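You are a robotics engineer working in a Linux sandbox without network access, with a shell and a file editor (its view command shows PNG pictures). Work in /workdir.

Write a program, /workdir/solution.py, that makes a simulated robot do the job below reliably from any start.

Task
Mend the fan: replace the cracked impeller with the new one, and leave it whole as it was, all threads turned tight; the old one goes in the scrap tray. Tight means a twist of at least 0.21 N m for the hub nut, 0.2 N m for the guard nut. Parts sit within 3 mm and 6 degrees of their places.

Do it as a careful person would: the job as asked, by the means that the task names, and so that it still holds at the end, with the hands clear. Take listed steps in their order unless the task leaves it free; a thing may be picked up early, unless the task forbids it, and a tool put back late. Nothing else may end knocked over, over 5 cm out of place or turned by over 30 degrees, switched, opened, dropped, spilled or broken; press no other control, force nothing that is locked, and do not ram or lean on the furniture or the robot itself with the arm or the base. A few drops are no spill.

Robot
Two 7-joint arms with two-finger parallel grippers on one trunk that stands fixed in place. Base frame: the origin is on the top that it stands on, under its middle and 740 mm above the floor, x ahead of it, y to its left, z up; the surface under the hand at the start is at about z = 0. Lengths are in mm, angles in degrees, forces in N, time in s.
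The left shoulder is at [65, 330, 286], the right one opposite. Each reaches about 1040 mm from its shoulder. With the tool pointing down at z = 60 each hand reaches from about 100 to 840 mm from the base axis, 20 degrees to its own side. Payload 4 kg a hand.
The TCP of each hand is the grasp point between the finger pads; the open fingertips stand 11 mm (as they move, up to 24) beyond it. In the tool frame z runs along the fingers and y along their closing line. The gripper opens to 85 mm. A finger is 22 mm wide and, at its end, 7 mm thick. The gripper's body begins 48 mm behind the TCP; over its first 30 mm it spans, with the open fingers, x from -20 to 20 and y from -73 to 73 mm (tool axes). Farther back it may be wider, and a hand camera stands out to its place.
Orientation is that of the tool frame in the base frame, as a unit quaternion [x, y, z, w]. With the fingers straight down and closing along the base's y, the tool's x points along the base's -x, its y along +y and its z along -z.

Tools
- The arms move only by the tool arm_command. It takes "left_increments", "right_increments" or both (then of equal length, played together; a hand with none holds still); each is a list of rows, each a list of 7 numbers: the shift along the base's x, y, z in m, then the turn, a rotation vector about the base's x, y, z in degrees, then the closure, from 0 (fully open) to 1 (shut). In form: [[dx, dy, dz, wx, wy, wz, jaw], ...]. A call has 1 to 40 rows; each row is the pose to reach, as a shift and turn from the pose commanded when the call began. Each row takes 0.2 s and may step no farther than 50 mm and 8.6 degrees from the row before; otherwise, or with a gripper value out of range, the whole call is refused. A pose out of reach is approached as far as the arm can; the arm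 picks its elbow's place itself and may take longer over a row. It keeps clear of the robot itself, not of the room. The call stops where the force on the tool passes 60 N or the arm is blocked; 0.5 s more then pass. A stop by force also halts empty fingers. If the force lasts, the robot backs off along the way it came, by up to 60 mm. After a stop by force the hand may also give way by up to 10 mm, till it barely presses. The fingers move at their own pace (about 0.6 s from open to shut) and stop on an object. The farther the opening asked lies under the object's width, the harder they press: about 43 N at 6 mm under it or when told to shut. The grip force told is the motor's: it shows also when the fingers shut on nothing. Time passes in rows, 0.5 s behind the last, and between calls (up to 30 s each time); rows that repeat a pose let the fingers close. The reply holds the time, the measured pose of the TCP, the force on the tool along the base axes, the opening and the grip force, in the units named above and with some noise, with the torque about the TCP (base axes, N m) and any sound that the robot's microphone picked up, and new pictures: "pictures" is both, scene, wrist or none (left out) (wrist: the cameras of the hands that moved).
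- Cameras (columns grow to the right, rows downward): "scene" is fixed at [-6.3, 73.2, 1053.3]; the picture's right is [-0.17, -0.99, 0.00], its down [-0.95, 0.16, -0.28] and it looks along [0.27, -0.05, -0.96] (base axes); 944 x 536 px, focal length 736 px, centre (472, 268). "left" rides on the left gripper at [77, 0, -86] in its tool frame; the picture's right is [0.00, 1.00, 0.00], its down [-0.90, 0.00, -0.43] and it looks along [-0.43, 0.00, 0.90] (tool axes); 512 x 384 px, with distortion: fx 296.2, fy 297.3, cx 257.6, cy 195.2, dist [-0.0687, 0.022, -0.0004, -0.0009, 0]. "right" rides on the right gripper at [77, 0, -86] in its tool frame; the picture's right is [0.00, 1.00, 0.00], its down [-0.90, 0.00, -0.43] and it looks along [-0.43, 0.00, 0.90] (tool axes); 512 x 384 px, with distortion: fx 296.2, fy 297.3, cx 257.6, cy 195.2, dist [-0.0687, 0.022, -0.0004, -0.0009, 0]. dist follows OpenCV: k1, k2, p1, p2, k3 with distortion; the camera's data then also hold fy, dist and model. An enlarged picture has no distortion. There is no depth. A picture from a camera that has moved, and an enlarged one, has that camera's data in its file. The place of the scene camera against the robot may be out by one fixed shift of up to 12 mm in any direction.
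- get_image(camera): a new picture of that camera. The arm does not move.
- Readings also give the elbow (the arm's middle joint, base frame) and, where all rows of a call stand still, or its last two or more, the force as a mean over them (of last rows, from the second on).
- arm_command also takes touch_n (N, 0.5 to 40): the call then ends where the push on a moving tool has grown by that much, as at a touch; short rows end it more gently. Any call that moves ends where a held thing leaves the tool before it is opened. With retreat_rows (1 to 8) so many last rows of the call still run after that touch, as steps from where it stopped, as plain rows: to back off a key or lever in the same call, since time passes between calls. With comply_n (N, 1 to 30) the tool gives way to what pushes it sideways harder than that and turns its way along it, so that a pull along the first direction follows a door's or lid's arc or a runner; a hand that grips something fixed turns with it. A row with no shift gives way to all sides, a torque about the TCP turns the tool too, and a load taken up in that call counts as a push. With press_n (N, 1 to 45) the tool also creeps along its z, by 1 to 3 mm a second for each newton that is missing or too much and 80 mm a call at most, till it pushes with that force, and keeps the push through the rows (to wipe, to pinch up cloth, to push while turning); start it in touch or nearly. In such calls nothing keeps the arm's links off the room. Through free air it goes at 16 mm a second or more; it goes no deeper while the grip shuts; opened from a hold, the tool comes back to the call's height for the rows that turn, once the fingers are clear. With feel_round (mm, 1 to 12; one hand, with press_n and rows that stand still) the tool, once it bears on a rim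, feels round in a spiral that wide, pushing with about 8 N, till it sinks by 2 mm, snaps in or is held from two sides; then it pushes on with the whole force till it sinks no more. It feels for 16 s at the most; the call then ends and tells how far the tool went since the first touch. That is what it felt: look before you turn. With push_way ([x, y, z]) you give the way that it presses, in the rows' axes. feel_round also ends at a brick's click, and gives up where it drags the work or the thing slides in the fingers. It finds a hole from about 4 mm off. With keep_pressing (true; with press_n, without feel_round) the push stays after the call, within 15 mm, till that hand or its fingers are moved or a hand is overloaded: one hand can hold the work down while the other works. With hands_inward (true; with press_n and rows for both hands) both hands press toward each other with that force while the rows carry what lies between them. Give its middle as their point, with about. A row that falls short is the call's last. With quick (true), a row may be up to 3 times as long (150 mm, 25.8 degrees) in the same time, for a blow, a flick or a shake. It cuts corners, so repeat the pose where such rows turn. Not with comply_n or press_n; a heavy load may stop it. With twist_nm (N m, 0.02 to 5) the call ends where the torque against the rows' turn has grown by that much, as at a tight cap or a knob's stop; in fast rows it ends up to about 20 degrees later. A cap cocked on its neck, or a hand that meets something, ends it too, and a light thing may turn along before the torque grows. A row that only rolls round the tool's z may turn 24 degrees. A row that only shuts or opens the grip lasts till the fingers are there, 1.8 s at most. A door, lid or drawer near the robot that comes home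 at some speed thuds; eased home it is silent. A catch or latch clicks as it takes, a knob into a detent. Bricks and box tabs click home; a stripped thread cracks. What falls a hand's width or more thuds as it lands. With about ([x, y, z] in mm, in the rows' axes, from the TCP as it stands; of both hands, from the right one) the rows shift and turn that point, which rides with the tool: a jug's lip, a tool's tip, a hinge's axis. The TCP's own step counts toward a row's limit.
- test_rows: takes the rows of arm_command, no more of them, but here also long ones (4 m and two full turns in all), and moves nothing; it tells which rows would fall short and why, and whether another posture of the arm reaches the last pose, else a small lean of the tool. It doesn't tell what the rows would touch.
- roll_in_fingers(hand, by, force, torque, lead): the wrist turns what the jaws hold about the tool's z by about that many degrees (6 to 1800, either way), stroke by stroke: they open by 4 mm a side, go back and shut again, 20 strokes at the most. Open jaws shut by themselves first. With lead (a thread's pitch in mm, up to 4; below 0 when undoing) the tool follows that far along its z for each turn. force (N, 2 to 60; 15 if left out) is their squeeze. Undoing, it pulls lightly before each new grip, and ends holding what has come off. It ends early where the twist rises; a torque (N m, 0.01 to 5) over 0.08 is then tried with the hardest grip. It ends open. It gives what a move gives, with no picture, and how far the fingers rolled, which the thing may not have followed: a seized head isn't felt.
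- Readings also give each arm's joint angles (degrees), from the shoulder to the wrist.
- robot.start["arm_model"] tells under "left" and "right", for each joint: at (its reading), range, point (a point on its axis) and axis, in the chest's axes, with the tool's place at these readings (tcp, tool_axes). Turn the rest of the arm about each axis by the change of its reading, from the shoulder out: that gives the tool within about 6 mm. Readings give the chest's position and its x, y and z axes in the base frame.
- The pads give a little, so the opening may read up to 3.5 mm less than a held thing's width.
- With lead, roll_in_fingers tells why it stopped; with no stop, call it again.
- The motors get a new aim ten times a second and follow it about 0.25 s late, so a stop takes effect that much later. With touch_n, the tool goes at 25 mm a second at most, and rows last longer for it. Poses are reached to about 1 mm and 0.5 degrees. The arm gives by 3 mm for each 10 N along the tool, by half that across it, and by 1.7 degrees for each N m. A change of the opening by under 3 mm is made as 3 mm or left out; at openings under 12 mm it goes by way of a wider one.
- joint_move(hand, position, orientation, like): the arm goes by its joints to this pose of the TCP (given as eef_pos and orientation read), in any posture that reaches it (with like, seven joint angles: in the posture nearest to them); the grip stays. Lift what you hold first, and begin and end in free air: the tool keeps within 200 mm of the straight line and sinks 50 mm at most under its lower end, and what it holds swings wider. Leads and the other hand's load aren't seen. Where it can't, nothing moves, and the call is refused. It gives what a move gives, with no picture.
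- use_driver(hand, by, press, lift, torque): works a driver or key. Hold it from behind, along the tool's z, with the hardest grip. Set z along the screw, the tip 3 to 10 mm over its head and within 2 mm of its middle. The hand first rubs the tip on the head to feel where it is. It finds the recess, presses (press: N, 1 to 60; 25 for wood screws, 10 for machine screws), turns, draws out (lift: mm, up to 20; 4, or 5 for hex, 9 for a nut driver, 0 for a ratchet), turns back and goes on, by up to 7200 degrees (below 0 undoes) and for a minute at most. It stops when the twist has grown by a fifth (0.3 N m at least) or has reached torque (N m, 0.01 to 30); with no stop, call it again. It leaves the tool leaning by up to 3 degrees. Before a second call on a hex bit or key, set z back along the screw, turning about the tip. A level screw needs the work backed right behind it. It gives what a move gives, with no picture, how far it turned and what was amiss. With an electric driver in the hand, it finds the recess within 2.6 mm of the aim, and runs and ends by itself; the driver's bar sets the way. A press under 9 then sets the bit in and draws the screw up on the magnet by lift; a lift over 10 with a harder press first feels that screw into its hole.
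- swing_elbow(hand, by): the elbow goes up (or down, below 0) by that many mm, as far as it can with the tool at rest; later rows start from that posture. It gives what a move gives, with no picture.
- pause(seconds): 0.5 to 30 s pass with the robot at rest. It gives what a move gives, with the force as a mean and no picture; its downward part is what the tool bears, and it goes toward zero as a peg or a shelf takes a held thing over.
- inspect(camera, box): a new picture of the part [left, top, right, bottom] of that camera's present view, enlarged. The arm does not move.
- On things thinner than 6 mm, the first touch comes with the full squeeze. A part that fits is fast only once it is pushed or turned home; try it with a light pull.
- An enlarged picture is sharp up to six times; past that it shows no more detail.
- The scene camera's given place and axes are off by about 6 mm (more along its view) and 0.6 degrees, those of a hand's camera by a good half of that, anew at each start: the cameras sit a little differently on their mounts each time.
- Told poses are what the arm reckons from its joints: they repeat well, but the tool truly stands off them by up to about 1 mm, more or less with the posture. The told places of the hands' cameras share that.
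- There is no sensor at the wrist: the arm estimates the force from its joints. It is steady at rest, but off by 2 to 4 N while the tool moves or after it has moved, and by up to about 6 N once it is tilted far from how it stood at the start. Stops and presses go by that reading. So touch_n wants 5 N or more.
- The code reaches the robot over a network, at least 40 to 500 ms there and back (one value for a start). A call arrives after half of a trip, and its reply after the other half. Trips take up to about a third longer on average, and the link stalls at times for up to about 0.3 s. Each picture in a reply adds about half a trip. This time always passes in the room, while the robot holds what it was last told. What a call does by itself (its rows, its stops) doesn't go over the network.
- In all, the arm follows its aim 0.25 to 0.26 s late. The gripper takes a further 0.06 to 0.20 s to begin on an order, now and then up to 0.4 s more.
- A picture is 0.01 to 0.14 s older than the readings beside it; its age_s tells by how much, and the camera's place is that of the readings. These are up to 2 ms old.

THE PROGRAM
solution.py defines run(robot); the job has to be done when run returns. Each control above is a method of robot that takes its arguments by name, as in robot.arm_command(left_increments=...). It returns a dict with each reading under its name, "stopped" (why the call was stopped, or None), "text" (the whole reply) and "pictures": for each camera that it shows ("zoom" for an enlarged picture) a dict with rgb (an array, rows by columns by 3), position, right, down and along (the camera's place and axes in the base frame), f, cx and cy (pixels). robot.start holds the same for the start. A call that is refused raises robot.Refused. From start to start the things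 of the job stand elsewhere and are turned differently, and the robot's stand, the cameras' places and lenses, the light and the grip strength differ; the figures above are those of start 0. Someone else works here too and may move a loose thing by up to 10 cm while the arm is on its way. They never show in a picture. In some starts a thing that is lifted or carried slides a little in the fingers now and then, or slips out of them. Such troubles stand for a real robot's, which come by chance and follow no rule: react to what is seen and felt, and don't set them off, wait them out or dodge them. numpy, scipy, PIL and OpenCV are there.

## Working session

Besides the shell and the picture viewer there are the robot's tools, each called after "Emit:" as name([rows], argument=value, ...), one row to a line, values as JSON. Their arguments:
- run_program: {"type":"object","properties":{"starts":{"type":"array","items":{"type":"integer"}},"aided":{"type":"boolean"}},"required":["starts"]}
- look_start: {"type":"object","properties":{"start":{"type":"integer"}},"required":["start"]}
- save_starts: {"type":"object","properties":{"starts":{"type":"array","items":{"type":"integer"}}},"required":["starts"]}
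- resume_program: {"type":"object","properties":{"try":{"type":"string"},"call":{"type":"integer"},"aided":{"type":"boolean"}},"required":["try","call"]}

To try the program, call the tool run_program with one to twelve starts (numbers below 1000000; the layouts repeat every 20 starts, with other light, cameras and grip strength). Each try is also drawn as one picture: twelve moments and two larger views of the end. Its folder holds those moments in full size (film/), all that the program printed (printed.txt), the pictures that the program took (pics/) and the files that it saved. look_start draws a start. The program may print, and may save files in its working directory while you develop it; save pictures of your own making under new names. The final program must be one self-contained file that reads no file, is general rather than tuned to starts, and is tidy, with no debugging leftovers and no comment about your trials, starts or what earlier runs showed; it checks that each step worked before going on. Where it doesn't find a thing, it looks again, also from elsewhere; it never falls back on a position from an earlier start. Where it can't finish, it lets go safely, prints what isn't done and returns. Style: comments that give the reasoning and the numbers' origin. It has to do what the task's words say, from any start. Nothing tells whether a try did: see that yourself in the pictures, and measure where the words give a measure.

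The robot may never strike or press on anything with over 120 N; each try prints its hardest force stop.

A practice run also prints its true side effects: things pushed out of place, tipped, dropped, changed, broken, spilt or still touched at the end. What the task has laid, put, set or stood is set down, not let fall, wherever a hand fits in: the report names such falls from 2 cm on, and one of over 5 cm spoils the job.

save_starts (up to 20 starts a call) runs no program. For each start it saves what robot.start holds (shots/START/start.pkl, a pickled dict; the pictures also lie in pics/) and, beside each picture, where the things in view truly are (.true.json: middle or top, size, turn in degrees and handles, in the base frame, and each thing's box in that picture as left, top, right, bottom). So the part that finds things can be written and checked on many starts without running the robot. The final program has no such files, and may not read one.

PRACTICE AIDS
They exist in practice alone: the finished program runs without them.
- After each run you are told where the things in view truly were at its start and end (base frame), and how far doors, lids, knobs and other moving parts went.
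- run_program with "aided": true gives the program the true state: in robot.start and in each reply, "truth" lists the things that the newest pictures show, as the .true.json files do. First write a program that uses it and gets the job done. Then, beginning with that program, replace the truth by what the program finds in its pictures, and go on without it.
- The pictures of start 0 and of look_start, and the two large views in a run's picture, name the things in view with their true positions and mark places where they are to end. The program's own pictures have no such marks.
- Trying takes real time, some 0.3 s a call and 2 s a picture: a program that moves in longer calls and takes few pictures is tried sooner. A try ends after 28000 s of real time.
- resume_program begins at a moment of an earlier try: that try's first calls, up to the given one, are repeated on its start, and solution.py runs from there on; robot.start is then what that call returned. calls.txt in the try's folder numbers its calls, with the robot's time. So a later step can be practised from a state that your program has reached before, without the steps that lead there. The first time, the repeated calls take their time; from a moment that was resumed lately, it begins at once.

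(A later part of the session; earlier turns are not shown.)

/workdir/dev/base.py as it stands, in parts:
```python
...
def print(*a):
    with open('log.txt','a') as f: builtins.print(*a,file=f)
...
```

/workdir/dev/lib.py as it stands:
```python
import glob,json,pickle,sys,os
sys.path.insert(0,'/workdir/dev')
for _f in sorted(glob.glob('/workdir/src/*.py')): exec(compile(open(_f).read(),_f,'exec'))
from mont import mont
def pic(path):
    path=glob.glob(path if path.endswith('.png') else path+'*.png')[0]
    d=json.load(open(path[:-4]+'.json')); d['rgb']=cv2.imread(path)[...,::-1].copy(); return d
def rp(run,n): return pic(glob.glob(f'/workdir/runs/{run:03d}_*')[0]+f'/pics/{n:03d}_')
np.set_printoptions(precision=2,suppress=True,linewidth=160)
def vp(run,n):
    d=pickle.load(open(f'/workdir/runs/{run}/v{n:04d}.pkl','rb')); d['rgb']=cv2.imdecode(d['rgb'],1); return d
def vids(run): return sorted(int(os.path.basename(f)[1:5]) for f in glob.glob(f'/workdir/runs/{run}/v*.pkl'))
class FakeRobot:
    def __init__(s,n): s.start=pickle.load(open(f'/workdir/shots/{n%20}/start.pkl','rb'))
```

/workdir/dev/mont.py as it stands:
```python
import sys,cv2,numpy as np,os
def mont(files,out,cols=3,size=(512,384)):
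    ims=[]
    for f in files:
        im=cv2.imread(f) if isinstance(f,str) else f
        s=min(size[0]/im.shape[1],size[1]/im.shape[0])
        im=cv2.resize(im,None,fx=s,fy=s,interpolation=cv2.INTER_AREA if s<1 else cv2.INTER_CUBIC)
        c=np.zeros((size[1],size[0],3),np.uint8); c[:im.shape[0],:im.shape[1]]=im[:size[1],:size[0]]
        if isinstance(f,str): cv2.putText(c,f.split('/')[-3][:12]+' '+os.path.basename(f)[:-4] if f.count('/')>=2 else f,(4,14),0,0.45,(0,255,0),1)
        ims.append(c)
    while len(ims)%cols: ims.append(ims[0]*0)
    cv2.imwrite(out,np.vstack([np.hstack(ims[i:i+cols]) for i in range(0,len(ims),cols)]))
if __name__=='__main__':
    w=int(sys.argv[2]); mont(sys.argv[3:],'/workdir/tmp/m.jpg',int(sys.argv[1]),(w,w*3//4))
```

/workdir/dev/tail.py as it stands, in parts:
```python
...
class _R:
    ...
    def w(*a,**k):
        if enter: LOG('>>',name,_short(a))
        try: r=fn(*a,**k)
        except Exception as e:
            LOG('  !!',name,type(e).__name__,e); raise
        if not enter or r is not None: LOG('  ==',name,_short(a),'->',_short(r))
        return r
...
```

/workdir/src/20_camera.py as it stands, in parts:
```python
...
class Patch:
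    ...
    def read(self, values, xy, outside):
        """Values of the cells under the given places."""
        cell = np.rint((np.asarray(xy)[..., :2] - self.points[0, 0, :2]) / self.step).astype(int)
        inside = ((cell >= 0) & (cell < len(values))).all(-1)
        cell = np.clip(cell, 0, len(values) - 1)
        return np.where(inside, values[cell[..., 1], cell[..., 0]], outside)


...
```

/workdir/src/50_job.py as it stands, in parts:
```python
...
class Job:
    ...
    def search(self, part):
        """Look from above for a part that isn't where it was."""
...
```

```bash
cd /workdir; for d in runs/011*; do echo "== $d"; cat $d/printed.txt | tail -5; grep -E '!!|>> note' $d/log.txt | cut -c1-150; done
```

```text
== runs/011_start0
Stuck: there is no room on the bench for the new impeller
  !! free_spot Stuck there is no room on the bench for the new impeller
  !! lay_aside Stuck there is no room on the bench for the new impeller
  !! handle Stuck there is no room on the bench for the new impeller
  !! put_on Stuck there is no room on the bench for the new impeller
  !! mend Stuck there is no room on the bench for the new impeller
== runs/011_start13
>> note [, [-0.28  0.44  0.  ]]
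>> note [, [0.63 0.34 0.  ]]
>> note [, -0.45, 0.00, -0.09]
>> note [, -0.38, -0.06, -0.26]
>> note [, [ 0.15 -0.08  0.  ]]
>> note [, [-0.67  0.09  0.  ]]
>> note [, -0.06, -0.04, -0.14]
>> note [, -0.40, -0.21, -0.08]
>> note [, [0.28 0.04 0.  ]]
>> note [, -0.07, -0.01, -0.05]
>> note [, -0.19, 0.08, 0.01]
>> note [, [0.08 0.14 0.  ]]
== runs/011_start15
Stuck: the hub nut can't be gripped
  !! travel Slipped 
  !! set_down Slipped 
  !! lay_aside Slipped 
>> note [, [-0.65  0.03  0.  ]]
>> note [, [-0.45 -0.3   0.  ]]
  !! travel Slipped 
  !! slip_on Slipped 
  !! grip Stuck the hub nut can't be gripped
  !! handle Stuck the hub nut can't be gripped
  !! put_on Stuck the hub nut can't be gripped
  !! mend Stuck the hub nut can't be gripped
== runs/011_start17
Stuck: the guard nut can't be gripped
  !! travel Slipped 
  !! set_down Slipped 
  !! lay_aside Slipped 
  !! grip Stuck the guard nut can't be gripped
  !! handle Stuck the guard nut can't be gripped
  !! take_off Stuck the guard nut can't be gripped
  !! mend Stuck the guard nut can't be gripped
== runs/011_start2
>> note [, [-0.86  0.04  0.  ]]
>> note [, [ 0.38 -0.02  0.  ]]
>> note [, -0.24, 0.04, -0.09]
>> note [, -0.14, 0.05, 0.04]
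>> note [, [-0.59 -0.15  0.  ]]
>> note [, [ 0.26 -0.05  0.  ]]
>> note [, 0.11, 0.22, -0.05]
>> note [, -0.19, 0.17, -0.03]
>> note [, [-0.28 -0.29  0.  ]]
>> note [, -0.33, 0.02, 0.04]
>> note [, -0.27, -0.07, -0.07]
>> note [, [-0.06 -0.19  0.  ]]
== runs/011_start8
>> note [, [-0.08 -0.69  0.  ]]
>> note [, [-0.48 -0.69  0.  ]]
>> note [, 0.06, 0.22, 0.14]
>> note [, 0.09, 0.28, 0.09]
>> note [, [0.24 0.1  0.  ]]
>> note [, [-0.61 -0.07  0.  ]]
>> note [, 0.20, 0.05, 0.06]
>> note [, 0.22, 0.24, 0.28]
>> note [, [0.26 0.14 0.  ]]
>> note [, 0.20, 0.14, 0.26]
>> note [, 0.39, 0.22, 0.21]
>> note [, [ 0.21 -0.29  0.  ]]
```

```bash
cd /workdir; cat > dev/lg.sh <<'E'
#!/bin/bash
# lg.sh run from to : compact log between call numbers
awk -v a=$2 -v b=$3 '/^#/{n=substr($1,2)+0} n>=a&&n<=b' /workdir/runs/$1/log.txt | sed -E 's#^(\#[0-9]+) ([a-z_<>]+/)*([a-z_]+/[a-z_]+) #\1 \3 #; s/ +/ /g' | cut -c1-${4:-200}
E
chmod +x dev/lg.sh; grep -n ">> screw_on" runs/011_start2/log.txt; awk '/>> screw_on/{c++} c==2' runs/011_start2/log.txt | grep -E "stroke|screw_on|note" | grep -v "regrip\|>> stroke" | sed -E 's#^(\#[0-9]+) ([a-z_<>]+/)*([a-z_]+/[a-z_]+) #\1 \3 #; s/ +/ /g; s/q\[.*\]//' | head -92 | cut -c1-130
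```

```text
831:>> screw_on [, [324.7  -19.61  72.  ]]
1086:>> screw_on [, [ 324.93 -119.65  105.  ]]
1290:>> screw_on [, [324.48  80.43 105.  ]]
>> screw_on [, [ 324.93 -119.65 105. ]]
#609 stroke/roll t1002.0 p[324.4 -119.9 139.8] e[0.09 -0.06 68.4] F[-0.9 -0.3 7.3] Tz 0.07 w25.1 g40.3  
 == stroke [, -1, -1.50] -> 0.12
#610 screw_on/move t1002.9 p[324.4 -119.9 139.8] e[0.09 -0.06 68.4] F[0.6 0.4 -4.0] Tz 0.03 w25.1 g39.7  
#615 stroke/roll t1016.6 p[324.4 -120.1 138.1] e[-0.32 0.35 68.08] F[3.4 1.8 -3.3] Tz -0.03 w25.1 g39.8  
 == stroke [, -1, 2.50] -> 0.34
#622 stroke/roll t1032.0 p[324.5 -119.9 136.9] e[0.16 0.44 68.24] F[1.3 -1.2 0.2] Tz -0.03 w25.1 g39.4  
 == stroke [, -1, 2.50] -> 0.44
#629 stroke/roll t1047.3 p[324.4 -119.9 137.1] e[-0.13 0.22 68.24] F[-0.5 -1.3 -2.2] Tz 0.04 w25.1 g40.2  
 == stroke [, -1, 2.50] -> 0.24
#635 stroke/roll t1062.8 p[324.5 -119.3 134.8] e[-0.29 0.19 67.98] F[0.6 -2.6 -2.0] Tz -0.02 w25.1 g39.7  
 == stroke [, -1, 2.50] -> 0.24
#642 stroke/roll t1078.6 p[324.2 -120.2 133.7] e[-0.35 0.1 68.08] F[0.1 -2.2 -0.1] Tz -0.03 w25.1 g39.6  
 == stroke [, -1, 2.50] -> 0.34
#649 stroke/roll t1093.9 p[324.5 -120.1 132.7] e[-0.22 0.29 68.24] F[2.0 -3.3 0.4] Tz -0.03 w25.1 g39.9  
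 == stroke [, -1, 2.50] -> 0.34
#656 stroke/roll t1109.4 p[324.8 -119.0 133.5] e[0.12 -0.22 68.81] F[-1.1 1.8 2.3] Tz 0.26 w25.1 g40.0  
 == stroke [, -1, 2.50] -> 2.34
#663 screw_on/torque t1119.0 p[324.9 -119.5 131.8] e[-0.28 0.38 -101.45] F[2.5 2.3 1.8] Tz 0.13 w26.1 g40.3  
#664 screw_on/torque t1120.2 p[324.9 -119.5 131.8] e[-0.35 0.29 -101.45] F[2.7 2.5 1.8] Tz 0.11 w26.1 g39.5  
#665 screw_on/torque t1121.4 p[325.0 -119.5 131.8] e[-0.35 0.29 -101.45] F[2.5 2.1 2.2] Tz 0.13 w26.1 g39.6  
#666 screw_on/torque t1122.5 p[325.0 -119.5 131.8] e[-0.35 0.29 -101.45] F[2.7 2.0 2.4] Tz 0.12 w26.1 g39.1  
#667 screw_on/torque t1123.7 p[325.0 -119.5 131.8] e[-0.44 0.36 -101.45] F[2.6 1.9 2.5] Tz 0.09 w26.1 g39.7  
#668 screw_on/torque t1124.9 p[325.0 -119.5 131.8] e[-0.44 0.36 -101.45] F[2.8 2.1 2.0] Tz 0.09 w26.1 g39.7  
#669 screw_on/torque t1126.1 p[325.0 -119.5 131.8] e[-0.28 0.38 -101.45] F[2.7 2.0 2.2] Tz 0.08 w26.1 g39.0  
#670 screw_on/torque t1127.3 p[325.0 -119.5 131.8] e[-0.35 0.29 -101.45] F[2.8 2.0 1.7] Tz 0.14 w26.1 g39.6  
#671 screw_on/torque t1128.5 p[325.0 -119.5 131.8] e[-0.28 0.38 -101.45] F[2.8 2.1 2.2] Tz 0.11 w26.1 g39.7  
#672 screw_on/torque t1129.7 p[325.0 -119.5 131.8] e[-0.35 0.29 -101.45] F[2.8 2.1 2.0] Tz 0.06 w26.1 g40.1  
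#673 screw_on/roll t1131.6 p[324.1 -119.9 131.4] e[-0.12 0.23 179.43] F[1.7 -1.3 0.7] Tz 0.47 w25.7 g39.4  
#674 screw_on/torque t1132.7 p[324.1 -119.9 131.4] e[-0.12 0.23 179.2] F[0.6 -1.2 1.0] Tz 0.44 w25.7 g39.7  
#675 screw_on/torque t1133.9 p[324.1 -119.9 131.5] e[-0.23 0.23 179.08] F[0.8 -1.5 0.6] Tz 0.16 w25.7 g39.4  
#676 screw_on/torque t1135.1 p[324.1 -120.0 131.5] e[-0.23 0.23 178.97] F[0.6 -1.8 0.8] Tz 0.24 w25.7 g39.7  
#677 screw_on/torque t1136.2 p[324.2 -120.0 131.5] e[-0.35 0.23 178.97] F[0.6 -1.6 1.0] Tz 0.19 w25.7 g40.2  
#678 screw_on/torque t1137.4 p[324.2 -120.0 131.5] e[-0.35 0.23 178.97] F[0.7 -1.7 0.8] Tz 0.25 w25.7 g40.0  
#679 screw_on/torque t1138.6 p[324.2 -120.0 131.5] e[-0.35 0.23 178.85] F[0.7 -1.7 0.9] Tz 0.16 w25.7 g40.6  
#680 screw_on/torque t1139.8 p[324.2 -120.0 131.5] e[-0.35 0.23 178.85] F[0.6 -1.8 1.2] Tz 0.18 w25.7 g39.5  
#681 screw_on/torque t1141.0 p[324.2 -120.0 131.5] e[-0.35 0.23 178.85] F[0.7 -1.7 0.6] Tz 0.22 w25.7 g39.4  
#682 screw_on/torque t1142.1 p[324.2 -120.0 131.5] e[-0.35 0.23 178.85] F[0.8 -1.7 0.3] Tz 0.2 w25.7 g39.8  
#683 screw_on/torque t1143.3 p[324.2 -120.0 131.5] e[-0.35 0.23 178.85] F[0.8 -1.7 0.4] Tz 0.18 w25.7 g40.0  
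#684 screw_on/set_opening t1144.4 p[324.9 -119.2 131.4] e[0.11 0.46 178.97] F[2.0 1.4 0.9] Tz -0.03 w37.0 g0.1  
#685 screw_on/torque t1145.6 p[324.8 -119.3 131.4] e[0.11 0.46 178.97] F[2.1 1.3 0.9] Tz -0.04 w37.0 g0.2  
#686 screw_on/torque t1146.7 p[324.8 -119.3 131.3] e[0.11 0.46 178.97] F[2.1 1.4 0.9] Tz -0.05 w37.0 g0.1  
#687 screw_on/torque t1147.9 p[324.8 -119.3 131.3] e[0.11 0.46 178.97] F[2.1 1.4 1.0] Tz -0.05 w37.0 g0.1  
#688 screw_on/torque t1149.1 p[324.8 -119.3 131.3] e[0.11 0.46 178.97] F[2.0 1.4 1.0] Tz -0.05 w37.0 g0.1  
#689 screw_on/torque t1150.2 p[324.8 -119.3 131.3] e[0.11 0.46 178.97] F[2.1 1.4 0.9] Tz -0.05 w37.0 g0.1  
#690 screw_on/torque t1151.4 p[324.8 -119.3 131.3] e[0.11 0.46 178.97] F[2.0 1.4 0.8] Tz -0.04 w37.0 g0.1  
#691 screw_on/torque t1152.5 p[324.8 -119.3 131.3] e[0.11 0.46 178.97] F[2.0 1.4 0.9] Tz -0.06 w37.0 g0.1  
#692 screw_on/torque t1153.7 p[324.8 -119.3 131.3] e[0.11 0.46 178.97] F[2.0 1.4 1.0] Tz -0.06 w37.0 g0.1  
#693 screw_on/torque t1154.9 p[324.8 -119.3 131.3] e[0.11 0.46 178.97] F[2.1 1.4 0.9] Tz -0.05 w37.0 g0.1  
#694 screw_on/torque t1156.0 p[324.8 -119.3 131.3] e[0.11 0.46 178.97] F[2.0 1.4 0.8] Tz -0.05 w37.0 g0.0  
>> note [, 0.11, 0.22, -0.05]
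#701 screw_on/torque t1163.7 p[325.0 -119.3 131.2] e[0.16 0.02 -101.61] F[4.5 -0.5 1.1] Tz -0.22 w26.1 g40.1  
#702 screw_on/torque t1164.9 p[324.9 -119.3 131.3] e[0.16 0.02 -101.61] F[4.6 -0.4 0.9] Tz -0.2 w26.1 g40.1  
#703 screw_on/torque t1166.0 p[324.9 -119.3 131.2] e[0.16 0.02 -101.61] F[4.4 -0.4 0.9] Tz -0.2 w26.1 g39.9  
#704 screw_on/torque t1167.2 p[324.9 -119.3 131.2] e[0.16 0.02 -101.61] F[4.5 -0.5 1.6] Tz -0.13 w26.1 g40.1  
#705 screw_on/torque t1168.3 p[324.9 -119.3 131.2] e[0.16 0.02 -101.61] F[4.3 -0.6 1.6] Tz -0.19 w26.1 g39.6  
#706 screw_on/torque t1169.5 p[324.9 -119.3 131.2] e[0.16 0.02 -101.61] F[4.3 -0.6 1.3] Tz -0.2 w26.1 g39.3  
#707 screw_on/torque t1170.7 p[324.9 -119.3 131.2] e[0.32 0.03 -101.61] F[4.5 -0.5 0.8] Tz -0.2 w26.1 g39.5  
#708 screw_on/torque t1171.8 p[324.9 -119.3 131.2] e[0.32 0.03 -101.61] F[4.2 -0.6 1.5] Tz -0.2 w26.1 g40.0  
#709 screw_on/torque t1173.0 p[324.9 -119.2 131.2] e[0.41 -0.04 -101.61] F[4.5 -0.2 0.8] Tz -0.2 w26.1 g40.2  
#710 screw_on/torque t1174.2 p[324.9 -119.2 131.2] e[0.41 -0.04 -101.61] F[4.5 -0.2 0.9] Tz -0.17 w26.1 g40.2  
#711 screw_on/roll t1176.1 p[323.6 -119.8 130.9] e[0.23 -0.11 179.66] F[1.9 0.9 2.1] Tz 0.48 w25.7 g39.4  
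#712 screw_on/torque t1177.2 p[323.6 -119.8 131.0] e[0.12 -0.11 179.43] F[0.1 0.9 2.2] Tz 0.31 w25.7 g39.4  
#713 screw_on/torque t1178.4 p[323.6 -119.9 131.0] e[0.12 -0.11 179.31] F[0.1 1.0 2.2] Tz 0.16 w25.7 g39.8  
#714 screw_on/torque t1179.6 p[323.6 -119.9 131.0] e[0.12 -0.23 179.2] F[-0.8 0.2 3.7] Tz 0.25 w25.7 g39.4  
#715 screw_on/torque t1180.7 p[323.6 -119.9 131.0] e[0.0 -0.23 179.08] F[-0.2 -0.1 2.3] Tz 0.25 w25.7 g39.6  
#716 screw_on/torque t1181.9 p[323.6 -119.9 131.0] e[-0.11 -0.23 178.97] F[-0.3 -0.5 2.3] Tz 0.06 w25.7 g39.6  
#717 screw_on/torque t1183.1 p[323.6 -119.9 131.0] e[-0.11 -0.23 178.97] F[-0.4 -0.2 2.3] Tz 0.17 w25.7 g39.7  
#718 screw_on/torque t1184.2 p[323.6 -119.9 131.0] e[-0.11 -0.23 178.85] F[-0.5 -0.4 2.7] Tz 0.26 w25.7 g39.9  
#719 screw_on/torque t1185.4 p[323.6 -119.9 131.0] e[-0.11 -0.23 178.85] F[-0.5 -0.2 2.3] Tz 0.09 w25.7 g39.7  
#720 screw_on/torque t1186.6 p[323.6 -119.9 131.0] e[-0.11 -0.23 178.85] F[-0.4 -0.4 2.4] Tz 0.11 w25.7 g39.1  
#721 screw_on/torque t1187.8 p[323.6 -119.9 131.0] e[-0.23 -0.23 178.85] F[-0.2 -0.4 2.3] Tz 0.05 w25.7 g39.6  
#722 screw_on/set_opening t1188.9 p[324.4 -119.1 130.9] e[0.23 0.23 178.4] F[3.6 1.6 1.5] Tz -0.04 w36.3 g0.1  
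#723 screw_on/torque t1190.0 p[324.3 -119.2 130.8] e[0.23 0.12 178.4] F[3.6 1.7 1.5] Tz -0.04 w36.3 g0.1  
#724 screw_on/torque t1191.2 p[324.3 -119.2 130.9] e[0.23 0.12 178.4] F[3.6 1.7 1.5] Tz -0.03 w36.3 g0.0  
#725 screw_on/torque t1192.4 p[324.3 -119.3 130.9] e[0.23 0.12 178.4] F[3.6 1.7 1.5] Tz -0.04 w36.3 g0.1  
#726 screw_on/torque t1193.5 p[324.3 -119.2 130.9] e[0.23 0.12 178.4] F[3.6 1.6 1.5] Tz -0.03 w36.3 g0.2  
#727 screw_on/torque t1194.7 p[324.3 -119.2 130.9] e[0.23 0.12 178.4] F[3.6 1.7 1.5] Tz -0.03 w36.3 g0.1  
#728 screw_on/torque t1195.9 p[324.3 -119.2 130.9] e[0.23 0.12 178.4] F[3.7 1.6 1.5] Tz -0.03 w36.3 g0.0  
#729 screw_on/torque t1197.1 p[324.3 -119.2 130.9] e[0.23 0.12 178.4] F[3.6 1.8 1.5] Tz -0.03 w36.3 g0.0  
#730 screw_on/torque t1198.3 p[324.3 -119.2 130.9] e[0.23 0.12 178.4] F[3.6 1.7 1.6] Tz -0.03 w36.3 g0.0  
#731 screw_on/torque t1199.4 p[324.3 -119.3 130.9] e[0.23 0.12 178.4] F[3.7 1.6 1.5] Tz -0.04 w36.3 g0.0  
#732 screw_on/torque t1200.6 p[324.3 -119.2 130.9] e[0.23 0.12 178.4] F[3.6 1.7 1.5] Tz -0.03 w36.3 g0.1  
>> note [, -0.19, 0.17, -0.03]
#733 let_go/set_opening t1202.0 p[324.3 -119.2 130.9] e[0.23 0.12 178.4] F[3.7 1.7 1.5] Tz -0.03 w40.3 g0.1  
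#734 let_go/move t1203.2 p[324.2 -119.4 187.4] e[0.23 0.23 178.4] F[1.2 2.2 0.8] Tz -0.1 w40.3 g0.0  
>> note [, [-0.28 -0.29 0. ]]
```

```bash
cd /workdir; python3 - <<'E'
import re,glob
for f in sorted(glob.glob('runs/011_*/log.txt')):
    L=[l for l in open(f) if l.startswith('#') and ' Tz ' in l]
    g=lambda l:(float(re.search(r'Tz (\S+)',l)[1]),float(re.search(r' e\[\S+ \S+ (\S+)\]',l)[1]),re.search(r' w(\S+ g\S+)',l)[1])
    for i,l in enumerate(L):
        if 'screw_on/roll' in l:
            a,b,c=g(L[i-1]),g(l),g(L[i+11])
            print(f[5:16],'T',round(b[0]-c[0],2),'next',[round(g(x)[0]-c[0],2) for x in L[i+1:i+4]],'lag',round((b[1]-a[1]+80+180)%360-180,2),'spring',round((b[1]-c[1]+180)%360-180,2),b[2])
E
echo; grep -h "== stroke" runs/011_start13/log.txt | sed 's/.*\[, //; s/\] ->/:/' | tr '\n' ' '; echo;  grep -h "== stroke" runs/011_start8/log.txt | sed 's/.*\[, //; s/\] ->/:/' | tr '\n' ' '
```

```text
011_start13 T 0.44 next [0.04, 0.14, -0.06] lag 0.78 spring 0.49 28.0 g36.4
011_start13 T 0.52 next [0.45, 0.27, 0.11] lag 0.89 spring 0.48 28.0 g37.0
011_start13 T 0.36 next [0.27, 0.18, 0.16] lag 0.11 spring 0.49 25.9 g37.3
011_start13 T 0.13 next [0.03, 0.04, -0.06] lag 0.34 spring 0.32 25.9 g36.3
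011_start13 T 0.43 next [0.24, 0.0, -0.05] lag 0.42 spring 0.16 25.9 g37.2
011_start13 T 0.45 next [0.35, 0.33, 0.25] lag 0.5 spring 0.09 25.9 g36.4
011_start2/ T 0.48 next [0.21, 0.27, 0.29] lag 1.14 spring 0.57 28.1 g39.7
011_start2/ T 0.42 next [-0.05, -0.02, 0.14] lag 0.91 spring 0.58 28.1 g40.0
011_start2/ T 0.5 next [0.47, 0.19, 0.27] lag 0.88 spring 0.46 25.7 g39.4
011_start2/ T 0.52 next [0.35, 0.2, 0.29] lag 1.27 spring 1.26 25.7 g39.4
011_start2/ T 0.35 next [0.14, 0.04, 0.19] lag 0.91 spring 0.47 26.1 g39.6
011_start2/ T 0.09 next [0.32, -0.13, -0.11] lag 0.87 spring 0.23 26.1 g40.2
011_start8/ T 0.53 next [0.38, -0.04, 0.26] lag 1.32 spring 0.69 28.1 g44.3
011_start8/ T 0.49 next [0.17, 0.35, 0.23] lag 1.07 spring 0.57 28.1 g43.7
011_start8/ T 0.16 next [0.07, -0.14, -0.11] lag 0.06 spring 0.23 25.9 g44.1
011_start8/ T 0.21 next [-0.18, 0.03, -0.01] lag -0.17 spring 0.23 25.9 g44.1
011_start8/ T 0.24 next [0.03, -0.12, 0.11] lag 0.17 spring 0.47 25.5 g43.4
011_start8/ T 0.32 next [-0.1, 0.21, -0.06] lag 0.23 spring 0.69 25.5 g43.4

1, 2.50: -0.12 1, 2.50: 0.06 1, 2.50: -0.14 1, 2.50: -0.14 1, 2.50: -0.24 1, 2.50: -0.04 1, 2.50: 0.06 1, 2.50: 2.26 1, 2.50: -0.02 1, 2.50: -0.04 1, 2.50: 0.16 1, 2.50: 0.06 1, 2.50: 0.16 1, 2.50: 0.36 1, 2.50: -0.04 1, 2.50: 2.06 1, 2.50: -0.13 1, 2.50: -0.04 1, 2.50: -0.04 1, 2.50: -0.04 1, 2.50: -0.24 1, 2.50: -0.14 1, 2.50: -0.04 1, 2.50: 2.46 -1, -1.50: 0.12 -1, 2.50: -0.06 -1, 2.50: 0.04 -1, 2.50: 0.24 -1, 2.50: 0.14 -1, 2.50: -0.06 -1, 2.50: 0.14 -1, 2.50: 2.74 -1, -1.50: -0.08 -1, 2.50: 0.14 -1, 2.50: 0.54 -1, 2.50: -0.06 -1, 2.50: 0.24 -1, 2.50: 0.04 -1, 2.50: -0.06 -1, 2.50: 1.64 -1, -1.50: -0.18 -1, 2.50: 0.24 -1, 2.50: 0.04 -1, 2.50: 0.04 -1, 2.50: -0.16 -1, 2.50: -0.26 -1, 2.50: 0.04 -1, 2.50: 2.14 
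1, 2.50: -0.02 1, 2.50: 0.06 1, 2.50: 0.06 1, 2.50: 0.06 1, 2.50: -0.14 1, 2.50: -0.04 1, 2.50: -0.04 1, 2.50: 2.76 1, 2.50: 0.18 1, 2.50: 0.16 1, 2.50: 0.46 1, 2.50: 0.16 1, 2.50: 0.06 1, 2.50: 0.36 1, 2.50: -0.14 1, 2.50: 2.76 1, 2.50: 0.28 1, 2.50: 0.26 1, 2.50: 0.16 1, 2.50: 0.26 1, 2.50: -0.14 1, 2.50: 0.46 1, 2.50: 0.26 1, 2.50: 2.56 -1, -1.50: 0.12 -1, 2.50: 0.34 -1, 2.50: 0.14 -1, 2.50: -0.06 -1, 2.50: -0.16 -1, 2.50: -0.06 -1, 2.50: -0.06 -1, 2.50: 2.24 -1, -1.50: 0.02 -1, 2.50: 0.14 -1, 2.50: -0.06 -1, 2.50: -0.06 -1, 2.50: -0.16 -1, 2.50: 0.14 -1, 2.50: -0.26 -1, 2.50: 1.94 -1, -1.50: 0.12 -1, 2.50: -0.16 -1, 2.50: -0.16 -1, 2.50: -0.06 -1, 2.50: 0.04 -1, 2.50: -0.26 -1, 2.50: 0.14 -1, 2.50: 1.94 
```

```bash
cd /workdir; for s in 15 17; do grep -n -B3 -A12 '!! travel Slipped' runs/011_start$s/log.txt | cut -c1-330 | sed 's/q\[[-0-9 ]*\]//'; done; for s in 0 2 8 13 15 17; do echo $s; grep "== slid" runs/011_start$s/log.txt | sed 's/.*-> //' | tr '\n' ' '; echo; done
```

```text
179-  == route [, [ 325.63 -119.62  144.79], [ 420.22 -319.37   61.73], 120] -> [ 365.3  -259.28]
180-#91 set_down/travel/move t193.8 p[325.1 -119.5 168.2] e[0.02 0.23 8.26] F[1.8 -0.2 -0.7] Tz 0.04 w25.2 g42.4   
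181-#92 set_down/travel/glide t198.3 p[376.0 -270.7 168.2] e[0.21 0.15 -126.1] F[0.3 -0.3 0.6] Tz 0.1 w0.0 g32.6  STOP stopped in row 19 (right hand): the held thing left the tool; the commanded pose is now the measured one EXTRA ['heard: thud']
182:  !! travel Slipped 
183-  !! set_down Slipped 
184-  !! lay_aside Slipped 
185-#93 take_off/handle/set_opening t199.9 p[376.0 -270.7 168.3] e[0.31 0.1 -126.0] F[1.1 -0.2 0.5] Tz 0.1 w84.8 g0.0   
186-#94 get_image {'camera': 'right'}
187-   TRUE new impeller (301.0, -253.0, 14.0) 88.0 0
188-   TRUE guard nut (432.0, -289.0, 8.0) -135.0 180
189->> search [, guard nut]
190->> look_down [, [ 376.1  -270.58    0.  ]]
191-#95 search/look_down/move t203.0 p[375.1 -270.8 410.5] e[0.0 0.26 -126.0] F[1.9 0.2 -1.3] Tz 0.09 w84.8 g0.1   
192-#96 handle/search/look_down/swing t205.5 p[343.3 -276.0 410.1] e[0.02 25.53 -169.52] F[0.8 0.2 0.9] Tz 0.02 w84.8 g0.1   
193-#97 get_image {'camera': 'right'}
194-  == look_down [, [ 376.1  -270.58    0.  ]] -> v97
--
862-  == route [, [ 325.48 -424.37   26.26], [325.4  -19.06 126.3 ], 120] -> [ 345.3  -279.28]
863-#434 slip_on/travel/move t783.6 p[325.9 -423.6 167.3] e[-0.09 -0.13 159.96] F[0.7 -1.3 -0.6] Tz 0.02 w26.8 g42.6   
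864-#435 slip_on/travel/glide t786.2 p[335.1 -145.4 166.2] e[0.08 -0.14 -146.39] F[0.5 -0.6 0.6] Tz -0.01 w0.0 g22.9  STOP stopped in row 9 (right hand): the held thing left the tool; the commanded pose is now the measured one EXTRA ['heard: thud']
865:  !! travel Slipped 
866-  !! slip_on Slipped 
867-#436 put_on/handle/set_opening t787.8 p[335.5 -145.4 166.4] e[0.11 -0.03 -146.54] F[0.0 -0.6 0.6] Tz -0.02 w84.8 g0.1   
868-#437 get_image {'camera': 'right'}
869-   TRUE hub nut (341.0, -214.0, 8.0) -171.0 0
870->> search [, hub nut]
871->> look_down [, [ 334.91 -145.66    0.  ]]
872-#438 search/look_down/move t790.9 p[334.9 -146.0 411.1] e[0.14 0.08 -146.54] F[0.7 -0.9 -0.8] Tz 0.07 w84.8 g0.0   
873-#439 handle/search/look_down/swing t793.7 p[306.8 -163.2 410.1] e[0.15 25.45 -146.11] F[0.2 0.1 0.3] Tz 0.03 w84.8 g0.1   
874-#440 get_image {'camera': 'right'}
875-  == look_down [, [ 334.91 -145.66    0.  ]] -> v440
876-#441 inspect {'camera': 'right', 'box': [132, 101, 381, 289]}
877-  == find_round [v441, K15, [ 334.91 -145.66   15.  ], 220] -> [Fit([ 340.59 -213.11   15.  ] t-0.00 s1.035 sh0.81)]
307-#167 set_down/travel/move t335.9 p[190.7 140.7 180.1] e[-0.11 0.23 -104.95] F[1.3 1.1 -0.7] Tz -0.24 w25.2 g44.8   
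308-#168 lay_aside/set_down/travel/swing t337.7 p[189.4 140.2 180.1] e[0.34 -0.12 -105.53] F[0.0 0.4 -0.6] Tz -0.17 w25.2 g44.7   
309-#169 set_down/travel/move t338.9 p[189.8 140.2 115.1] e[0.34 -0.12 -105.53] F[1.1 0.5 0.2] Tz -0.09 w0.0 g33.8  STOP stopped in row 3 (right hand): the held thing left the tool; the commanded pose is now the measured one EXTRA ['heard: thud']
310:  !! travel Slipped 
311-  !! set_down Slipped 
312-  !! lay_aside Slipped 
313-#170 take_off/handle/set_opening t340.3 p[189.8 140.2 115.0] e[0.34 -0.12 -105.53] F[1.1 0.5 0.1] Tz -0.1 w85.3 g0.0   
314-#171 get_image {'camera': 'right'}
315-   TRUE guard nut (190.0, 156.0, 13.0) -4.0 90
316->> search [, guard nut]
317->> look_down [, [190.58 140.31   0.  ]]
318-#172 search/look_down/move t343.7 p[189.6 139.5 409.7] e[-0.18 0.14 -105.53] F[-0.1 0.8 -0.9] Tz -0.24 w85.3 g0.1   
319-#173 handle/search/look_down/swing t346.5 p[181.0 108.2 410.1] e[-0.02 25.57 -105.51] F[0.5 1.4 0.7] Tz -0.02 w85.3 g0.0   
320-#174 get_image {'camera': 'right'}
321-  == look_down [, [190.58 140.31   0.  ]] -> v174
322-#175 inspect {'camera': 'right', 'box': [133, 102, 381, 288]}
0
[[-0.71  0.3  -0.01], 0.00] [[ 1.87  0.07 -0.  ], 0.00] [[ 0.67 -0.04 -0.  ], 4.33] [[-0.97 -0.01  0.  ], 0.00] [[-0.14 -0.09 -0.  ], 0.00] [[-0.82  0.26 -0.06], 0.00] [[ 2.92  0.45 -0.92], 0.00] 
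2
[[-0.04 -0.26 -0.  ], 0.00] [[-0.04 -0.31 -0.  ], 0.00] [[-0.03 -0.18  0.  ], -0.08] [[0.18 0.17 0.  ], 0.00] [[ 0.1   0.38 -0.  ], 0.00] [[-0.05 -0.09 -0.  ], 0.00] [[-0.4   0.33  0.01], 0.00] [[ 0.07 -0.13  0.  ], 0.00] [[0.04 0.1  0.  ], 0.00] [[-0.2  -0.04  0.  ], 0.00] [[ 0.7   0.15 -0.  ], -0.86] [[ 0.16 -0.06 -0.  ], 0.00] [[-0.05 -0.07 -0.  ], 0.00] 
8
[[0.52 0.56 0.  ], 0.00] [[-0.54  0.77  0.  ], 0.00] [[ 0.82 -0.32  0.  ], -0.02] [[-0.31  0.42  0.  ], 0.00] [[-0.34 -0.46 -0.  ], 0.00] [[-0.06  0.04 -0.  ], 0.00] [[ 0.06  0.27 -0.03], 0.00] [[-0.76 -0.02  0.  ], 0.00] [[-0.39 -0.16 -0.  ], 0.00] [[0.43 0.34 0.  ], 0.00] [[-0.11 -0.35  0.  ], -0.03] [[ 0.47 -0.05  0.  ], 0.00] [[-0.15  0.36  0.  ], 0.00] 
13
[[0.73 0.42 0.  ], 0.00] [[0.3  0.26 0.  ], 0.00] [[-0.27  0.13  0.  ], 0.03] [[0.41 0.14 0.  ], 0.00] [[-0.25  0.07 -0.  ], 0.00] [[-0.43 -0.33  0.04], 0.00] [[ 0.51 -0.04  0.  ], 0.00] [[ 0.07  0.16 -0.  ], 0.00] [[ 0.34 -0.09 -0.  ], 0.00] [[-0.27  0.28 -0.  ], 0.48] [[-0.52  0.19 -0.  ], 0.00] [[ 0.07 -0.16 -0.  ], 0.00] 
15
[[-0.15 -0.14  0.  ], 0.00] [[-0.56 -0.13  0.  ], 0.00] [[ 0.06 -0.14 -0.  ], -0.05] [[-0.05 -0.12 -0.  ], 0.00] [[ 0.1  -0.02 -0.  ], 0.00] [[-0.71 -0.25 -0.  ], 0.00] [[ 0.19  0.01 -0.  ], 0.00] [[ 0.01 -0.39 -0.  ], 0.00] [[ 0.06  0.3  -0.  ], 0.00] 
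17
[[-0.16 -0.74  0.  ], 0.00] 
```

```bash
cd /workdir; python3 - <<'E'
import re
L=open('runs/011_start0/log.txt').read().split('\n')
last=None
for i,l in enumerate(L):
    if l.startswith('#') and ' Tz ' in l: last=l
    if l.startswith('>> slid'):
        print(re.sub(r'F\[.*Tz \S+|q\[.*','',last))
        for x in L[i+1:i+12]:
            if 'TRUE' in x or '== find' in x: print('   ',x[:170])
            if '== slid' in x: print(x); break
E
for s in 0 2 8 13 15 17; do echo $s; grep "== find_round" runs/011_start$s/log.txt | tail -n +9 | sed -E 's/.*(K[0-9]+),.* s([01]\.[0-9]+) sh([0-9.]+).*/\1:\2\/\3/; s/.*\[(v[0-9]+), (K[0-9]+),.*-> \[\]/\2:none(\1)/' | tr '\n' ' '; echo; done
```

```text
#96 set_down/travel/move t187.7 p[295.1 -120.5 62.2] e[-0.43 0.28 -168.18]  w25.3 g42.3 
       TRUE guard nut (295.0, -120.0, 43.0) -153.0 1
      == find_round [v97, K16, [ 294.58 -120.3    50.78], 8] -> [Fit([ 293.94 -120.74   50.78] t0.00 s0.992 sh0.98)]
  == slid [] -> [[-0.71  0.3  -0.01], 0.00]
#173 set_down/travel/move t340.6 p[363.6 -119.9 60.4] e[-0.25 -0.04 -145.31]  w25.9 g42.8 
       TRUE guard nut (364.0, -119.0, 39.0) 97.0 0
      == find_round [v174, K16, [ 363.94 -119.61   49.7 ], 8] -> [Fit([ 365.52 -118.61   49.7 ] t0.00 s0.970 sh0.94)]
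  == slid [] -> [[ 1.87  0.07 -0.  ], 0.00]
#193 set_down/travel/move t364.2 p[414.8 -309.9 64.5] e[-0.0 -0.11 -176.91]  w39.7 g42.8 
       TRUE fan guard (415.0, -310.0, 45.0) -82.0 0
      == find_guard [v194, [ 414.64 -310.07   39.5 ], 8] -> [Fit([ 415.31 -310.     39.5 ] t97.53 s1.005 sh0.40)]
  == slid [] -> [[ 0.67 -0.04 -0.  ], 4.33]
#266 set_down/travel/move t502.7 p[329.9 -170.8 60.3] e[-0.36 -0.02 -149.4]  w26.9 g42.7 
       TRUE hub nut (329.0, -171.0, 42.0) -164.0 0
      == find_round [v267, K15, [ 329.53 -170.81   48.97], 8] -> [Fit([ 328.69 -171.3    48.97] t0.00 s1.020 sh0.97)]
  == slid [] -> [[-0.97 -0.01  0.  ], 0.00]
#287 set_down/travel/move t528.6 p[583.9 -289.5 59.7] e[0.24 0.34 -175.87]  w28.0 g43.4 
       TRUE clamp collar (585.0, -289.0, 39.0) -143.0 0
      == find_round [v288, K10, [ 584.59 -289.77   44.5 ], 8] -> [Fit([ 584.44 -289.69   44.5 ] t0.00 s1.010 sh0.99)]
  == slid [] -> [[-0.14 -0.09 -0.  ], 0.00]
#313 set_down/travel/move t563.8 p[273.7 339.7 81.1] e[0.17 4.13 -107.91]  w38.1 g42.8 
       TRUE cracked impeller (275.0, 339.0, 54.0) -75.0 0
      == find_round [v314, K28, [274.01 341.09  67.61], 8] -> [Fit([274.   340.23  67.61] t0.00 s1.011 sh0.89)]
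  == slid [] -> [[-0.82  0.26 -0.06], 0.00]
#333 set_down/travel/move t590.8 p[617.7 -397.5 170.4] e[0.01 -17.51 173.16]  w38.1 g42.5 
       TRUE new impeller (610.0, -396.0, 140.0) 139.0 0
      == find_round [v334, K28, [ 609.79 -396.65  155.16], 8] -> [Fit([ 612.78 -397.47  155.16] t-0.00 s0.986 sh0.85)]
  == slid [] -> [[ 2.92  0.45 -0.92], 0.00]
0
K16:0.997/0.81 K16:0.997/0.94 K16:0.992/0.98 K16:0.999/0.87 K16:0.997/0.94 K16:0.970/0.94 K15:1.014/0.85 K15:1.016/0.95 K15:1.020/0.97 K10:1.019/0.70 K10:1.010/0.74 K10:1.010/0.99 K28:1.006/0.69 K28:1.006/0.65 K28:1.011/0.89 K28:1.008/0.93 K28:1.009/0.95 K28:0.986/0.85 
2
K16:0.996/0.81 K16:0.999/0.90 K16:0.994/0.97 K16:0.998/0.85 K16:0.995/0.90 K16:1.002/0.97 K15:1.016/0.83 K15:1.017/0.92 K15:0.999/0.83 K10:1.017/0.58 K10:1.013/0.69 K10:1.012/0.99 K28:1.007/0.63 K28:1.007/0.62 K28:1.008/0.92 K28:1.007/0.90 K28:1.008/0.96 K28:1.005/0.94 K28:1.009/0.90 K28:1.007/0.96 K28:1.008/0.88 K28:1.009/0.74 K10:1.012/1.00 K10:1.011/1.00 K10:1.013/0.96 K10:1.010/0.72 K15:1.017/0.88 K15:1.017/0.98 K15:1.028/0.96 K15:1.023/0.88 K16:0.998/0.90 K16:0.996/0.98 K16:0.995/0.98 K16:0.997/0.86 K16:1.000/0.95 K16:1.004/0.99 K16:1.001/0.90 K16:1.000/0.80 
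8
K16:0.998/0.89 K16:1.000/0.90 K16:0.998/0.98 K16:0.998/0.79 K16:0.998/0.91 K16:0.996/0.99 K15:1.014/0.80 K15:1.017/0.76 K15:1.014/0.91 K10:1.021/0.72 K10:1.011/0.72 K10:1.018/1.00 K28:1.008/0.76 K28:1.013/0.67 K28:1.006/0.90 K28:1.005/0.88 K28:1.002/0.92 K28:1.009/0.77 K28:1.012/0.92 K28:1.004/0.97 K28:1.002/0.93 K28:1.011/0.64 K10:1.013/0.96 K10:1.013/1.00 K10:1.018/0.95 K10:1.016/0.67 K15:1.015/0.93 K15:1.017/0.93 K15:1.020/0.89 K15:1.021/0.84 K16:0.999/0.92 K16:1.002/0.98 K16:0.998/0.95 K16:0.996/0.82 K16:1.001/0.92 K16:1.000/0.99 K16:1.004/0.95 K16:1.000/0.79 
13
K16:0.998/0.84 K16:0.996/0.91 K16:0.994/0.86 K16:0.997/0.91 K16:0.995/0.90 K16:0.995/0.91 K15:1.015/0.85 K15:1.019/0.90 K15:1.015/0.98 K10:1.018/0.61 K10:1.009/0.77 K10:1.018/0.95 K28:1.008/0.76 K28:1.009/0.67 K28:1.003/0.96 K28:1.008/0.85 K28:1.008/0.91 K28:1.000/0.97 K28:1.009/0.73 K10:1.012/1.00 K10:1.015/0.99 K10:1.017/0.94 K10:1.013/0.79 K15:1.016/0.88 K15:1.015/0.97 K15:1.020/0.97 K15:1.020/0.80 K16:0.999/0.91 K16:0.997/0.85 K16:1.009/0.97 K16:1.002/0.86 K16:1.000/0.92 K16:0.999/0.92 K16:0.998/0.99 K16:1.000/0.78 
15
K16:0.998/0.83 K16:0.998/0.92 K16:0.942/0.55 K16:0.999/0.57 K16:1.000/0.64 K16:0.999/0.64 K16:1.000/0.77 K16:0.999/0.92 K16:1.008/0.97 K15:1.017/0.88 K15:1.017/0.94 K15:1.013/0.96 K10:1.016/0.56 K10:1.011/0.69 K10:1.003/0.70 K28:1.006/0.62 K28:1.007/0.71 K28:1.010/0.94 K28:1.008/0.94 K28:1.007/0.95 K28:1.005/0.96 K28:1.007/0.92 K28:1.004/0.97 K28:1.007/0.94 K28:1.008/0.72 K10:1.007/0.97 K10:none(v389) K10:0.911/0.55 K10:1.010/0.97 K10:1.010/0.98 K10:1.019/0.90 K10:1.011/0.60 K15:1.016/0.91 K15:1.014/0.99 K15:1.035/0.81 K15:0.997/0.76 K15:0.897/0.94 K15:0.898/0.94 K15:0.898/0.93 K15:0.899/0.94 K15:0.897/0.94 K15:0.898/0.94 
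17
K16:0.996/0.84 K16:0.994/0.91 K16:0.994/0.98 K16:0.997/0.81 K16:0.995/0.94 K16:1.020/0.63 K16:1.004/0.60 K16:0.998/0.60 K16:1.016/0.54 K16:0.997/0.61 K16:1.002/0.63 K16:0.997/0.58 
```

```bash
cd /workdir; ls runs/011_start15/pics | grep png | tr '\n' ' '; echo; ls runs/011_start17/pics | grep png | tr '\n' ' '; dev/lg.sh 011_start15 441 452 | sed 's/q\[[-0-9 ]*\]//'
```

```text
000_left.png 000_right.png 000_scene.png 007_right.png 011_zoom.png 012_zoom.png 015_zoom.png 018_zoom.png 020_zoom.png 024_zoom.png 026_zoom.png 029_zoom.png 033_right.png 036_right.png 039_right.png 040_scene.png 044_zoom.png 052_zoom.png 119_right.png 123_right.png 124_zoom.png 127_zoom.png 135_zoom.png 142_zoom.png 152_zoom.png 159_zoom.png 223_zoom.png 232_right.png 238_right.png 242_right.png 255_zoom.png 260_zoom.png 319_zoom.png 331_zoom.png 339_zoom.png 343_zoom.png 353_right.png 359_zoom.png 360_right.png 366_zoom.png 370_zoom.png 381_zoom.png 382_right.png 389_zoom.png 393_zoom.png 401_zoom.png 402_right.png 410_zoom.png 414_zoom.png 423_zoom.png 428_zoom.png 438_zoom.png 442_right.png 443_zoom.png 446_zoom.png 453_zoom.png 460_zoom.png 469_zoom.png 476_zoom.png 483_zoom.png 487_right.png 491_right.png 492_zoom.png 498_zoom.png 508_zoom.png 518_zoom.png 531_zoom.png 542_zoom.png 554_zoom.png 
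000_left.png 000_right.png 000_scene.png 007_right.png 010_zoom.png 011_zoom.png 015_zoom.png 018_zoom.png 020_zoom.png 024_zoom.png 026_zoom.png 029_zoom.png 033_right.png 036_right.png 039_right.png 040_scene.png 044_zoom.png 052_zoom.png 122_zoom.png 132_zoom.png 140_zoom.png 206_right.png 209_right.png 210_zoom.png 214_zoom.png 224_zoom.png 233_zoom.png 243_zoom.png 252_zoom.png 262_zoom.png #441 inspect {'camera': 'right', 'box': [132, 101, 381, 289]}
 == find_round [v441, K15, [ 334.91 -145.66 15. ], 220] -> [Fit([ 340.59 -213.11 15. ] t-0.00 s1.035 sh0.81)]
 == find_round [v441, K15, [ 334.91 -145.66 35. ], 220] -> [Fit([ 340.43 -210.46 35. ] t0.00 s0.997 sh0.76)]
>> grip [, hub nut, 0]
 == best_twist [, hub nut, [ 340.43 -210.46 46.26], 41.50, [0, 30, -30, 60, -60, 90, -90, 120, -120], 0] -> 30
>> travel [, [ 340.43 -210.46 101.26], 30, 0]
 == route [, [ 306.52 -163.47 410. ], [ 340.43 -210.46 101.26], 120] -> [ 323.48 -186.96]
#442 travel/glide t797.4 p[340.7 -211.7 162.1] e[-0.21 -0.15 -126.87] F[0.1 0.0 1.0] Tz -0.01 w84.8 g0.0  
#443 travel/move t798.3 p[340.4 -210.8 181.6] e[-0.05 0.15 -127.02] F[0.6 -1.0 -0.7] Tz -0.01 w84.8 g0.1  
#444 travel/swing t801.0 p[340.8 -210.8 181.8] e[-0.05 -0.1 -126.87] F[0.5 -0.6 0.4] Tz 0.11 w84.8 g0.1  
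#445 travel/move t802.6 p[340.6 -210.5 100.6] e[-0.1 -0.21 -126.87] F[-0.3 -1.6 0.8] Tz 0.16 w84.8 g0.0  
#446 grip/set_opening t804.4 p[340.7 -210.5 101.0] e[-0.05 -0.1 -126.87] F[0.0 -1.5 0.6] Tz 0.13 w41.6 g0.0  
>> sight [, hub nut, 15]
#447 inspect {'camera': 'right', 'box': [179, 146, 331, 261]}
 == find_round [v447, K15, [ 340.43 -210.46 35. ], 15] -> [Fit([ 347.59 -206.2 35. ] t0.00 s0.897 sh0.94)]
 == sight [, hub nut, 15] -> True
#448 grip/move t805.9 p[347.2 -206.1 70.7] e[-0.1 -0.21 -126.87] F[0.0 -0.9 0.0] Tz -0.01 w41.6 g0.1  
#449 lower/move t808.1 p[347.7 -206.3 46.0] e[-0.05 -0.1 -126.87] F[0.9 -1.1 1.2] Tz -0.02 w41.6 g0.0  
#450 settle/move t809.0 p[347.8 -206.3 46.2] e[-0.05 -0.1 -126.87] F[0.8 -1.2 1.0] Tz -0.04 w41.6 g0.0  
#451 grip/set_opening t810.4 p[347.8 -206.3 46.2] e[-0.05 -0.1 -126.87] F[1.0 -0.9 1.1] Tz -0.03 w0.0 g35.2  
#452 grip/set_opening t811.9 p[347.8 -206.3 46.2] e[-0.05 -0.1 -126.87] F[1.0 -1.0 1.2] Tz -0.02 w41.6 g0.0  
 == best_twist [, hub nut, [ 347.59 -206.2 46.26], 41.50, [0, 30, -30, 60, -60, 90, -90, 120, -120], 0] -> 30
>> travel [, [ 347.59 -206.2 101.26], 30, 0]
 == route [, [ 347.59 -206.2 46.26], [ 347.59 -206.2 101.26], 120] -> [ 347.59 -206.2 ]
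```

```bash
cd /workdir; cat > dev/show.py <<'E'
from lib import *
# show.py cols width run:id,id ...
ims=[]
for a in sys.argv[3:]:
    run,ids=a.split(':')
    for i in ids.split(','):
        im=vp(run,int(i))['rgb'][...,::-1].copy(); cv2.putText(im,f'{run} v{i}',(4,18),0,0.6,(0,255,0),2); ims.append(im)
w=int(sys.argv[2]); mont(ims,'/workdir/tmp/m.jpg',int(sys.argv[1]),(w,w*3//4))
E
grep "== find_round" runs/011_start15/log.txt | sed -n '9,15p;35,38p' | cut -c1-200; grep "== find_round" runs/011_start17/log.txt | sed -n '14,16p' | cut -c1-200; dev/lg.sh 011_start15 386 394 | grep -E "TRUE|^#" | cut -c1-110; grep "TRUE clamp" runs/011_start15/log.txt
```

```text
  == find_round [v34, K16, [ 325.44 -119.39  121.  ], 15] -> [Fit([ 325.84 -119.42  121.  ] t0.00 s0.998 sh0.83)]
  == find_round [v41, K16, [ 325.84 -119.42  121.  ], 4] -> [Fit([ 325.63 -119.62  121.  ] t0.00 s0.998 sh0.92)]
  == find_round [v98, K16, [ 376.1  -270.58   16.  ], 220] -> [Fit([ 431.56 -288.52   16.  ] t0.00 s1.026 sh0.71), Fit([ 325.76 -149.33   16.  ] t-0.00 s0.910 sh0.71), Fit([ 298.67 -254.51   16.  ] t-
  == find_round [v101, K16, [ 431.56 -288.52   16.  ], 15] -> [Fit([ 432.51 -288.68   16.  ] t0.00 s0.999 sh0.57)]
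  == find_round [v108, K16, [ 432.51 -288.68   16.  ], 4] -> [Fit([ 432.47 -288.69   16.  ] t0.00 s1.000 sh0.64)]
  == find_round [v114, K16, [ 420.04 -319.42   50.8 ], 8] -> [Fit([ 419.88 -319.28   50.8 ] t-0.00 s0.999 sh0.64)]
  == find_round [v123, K16, [325.17  80.82 121.  ], 15] -> [Fit([324.97  80.88 121.  ] t0.00 s1.000 sh0.77)]
  == find_round [v389, K10, [224.89 290.42  10.  ], 15] -> []
  == find_round [v394, K10, [224.89 290.42  10.  ], 220] -> [Fit([173.74 247.04  10.  ] t-0.00 s1.004 sh0.97), Fit([329.12 417.71  10.  ] t0.00 s0.911 sh0.55)]
  == find_round [v397, K10, [173.74 247.04  10.  ], 15] -> [Fit([174.22 247.42  10.  ] t0.00 s1.010 sh0.97)]
  == find_round [v404, K10, [174.22 247.42  10.  ], 4] -> [Fit([174.34 248.29  10.  ] t0.00 s1.010 sh0.98)]
  == find_round [v175, K16, [190.58 140.31  16.  ], 220] -> [Fit([323.27  61.41  16.  ] t-0.00 s1.020 sh0.63)]
  == find_round [v179, K16, [323.27  61.41  16.  ], 15] -> [Fit([325.71  62.33  16.  ] t0.00 s1.004 sh0.60)]
  == find_round [v188, K16, [325.71  62.33  16.  ], 15] -> [Fit([325.79  62.27  16.  ] t-0.00 s0.998 sh0.60)]
#386 travel/move t717.3 p[225.1 290.6 79.8] e[0.23 -0.11 -74.89] F[0.7 0.5 -1.2] Tz 0.03 w42.0 g0.1 q[69 58 -1
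#387 travel/glide t718.3 p[225.0 290.9 79.8] e[0.16 -0.02 -74.89] F[0.5 -0.1 -1.0] Tz 0.02 w42.0 g0.1 q[69 58 
#388 grip/set_opening t719.2 p[225.0 290.8 80.6] e[0.16 -0.02 -74.89] F[0.3 0.5 -0.7] Tz -0.02 w42.0 g0.1 q[69
#389 inspect {'camera': 'right', 'box': [180, 145, 329, 257]}
 TRUE clamp collar (174.0, 247.0, 5.0) -34.0 0
#390 look_down/move t723.6 p[224.2 290.2 338.6] e[0.23 0.46 -74.79] F[0.4 -0.8 -0.7] Tz -0.02 w42.0 g0.2 q[74 
#391 look_down/set_opening t724.9 p[224.2 290.2 338.2] e[0.2 0.3 -74.79] F[0.5 -0.6 -0.8] Tz -0.02 w84.8 g0.0 
#392 look_down/swing t728.7 p[215.4 258.2 410.4] e[-0.3 25.44 -104.99] F[1.9 -0.1 -0.2] Tz 0.09 w84.8 g0.1 q[8
#393 get_image {'camera': 'right'}
#394 inspect {'camera': 'right', 'box': [134, 101, 383, 288]}
   TRUE clamp collar (325.0, -20.0, 67.0) -90.0 0
   TRUE clamp collar (225.0, 290.0, 40.0) -34.0 0
   TRUE clamp collar (225.0, 290.0, 5.0) -34.0 0
   TRUE clamp collar (174.0, 247.0, 5.0) -34.0 0
   TRUE clamp collar (174.0, 248.0, 5.0) -34.0 0
   TRUE clamp collar (325.0, -20.0, 104.0) 30.0 0
   TRUE clamp collar (324.0, -20.0, 67.0) 30.0 0
```

```bash
cd /workdir/dev; python3 show.py 4 440 011_start15:98,101,108,123,441,394 011_start17:171,175
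```

```text
(no output)
```

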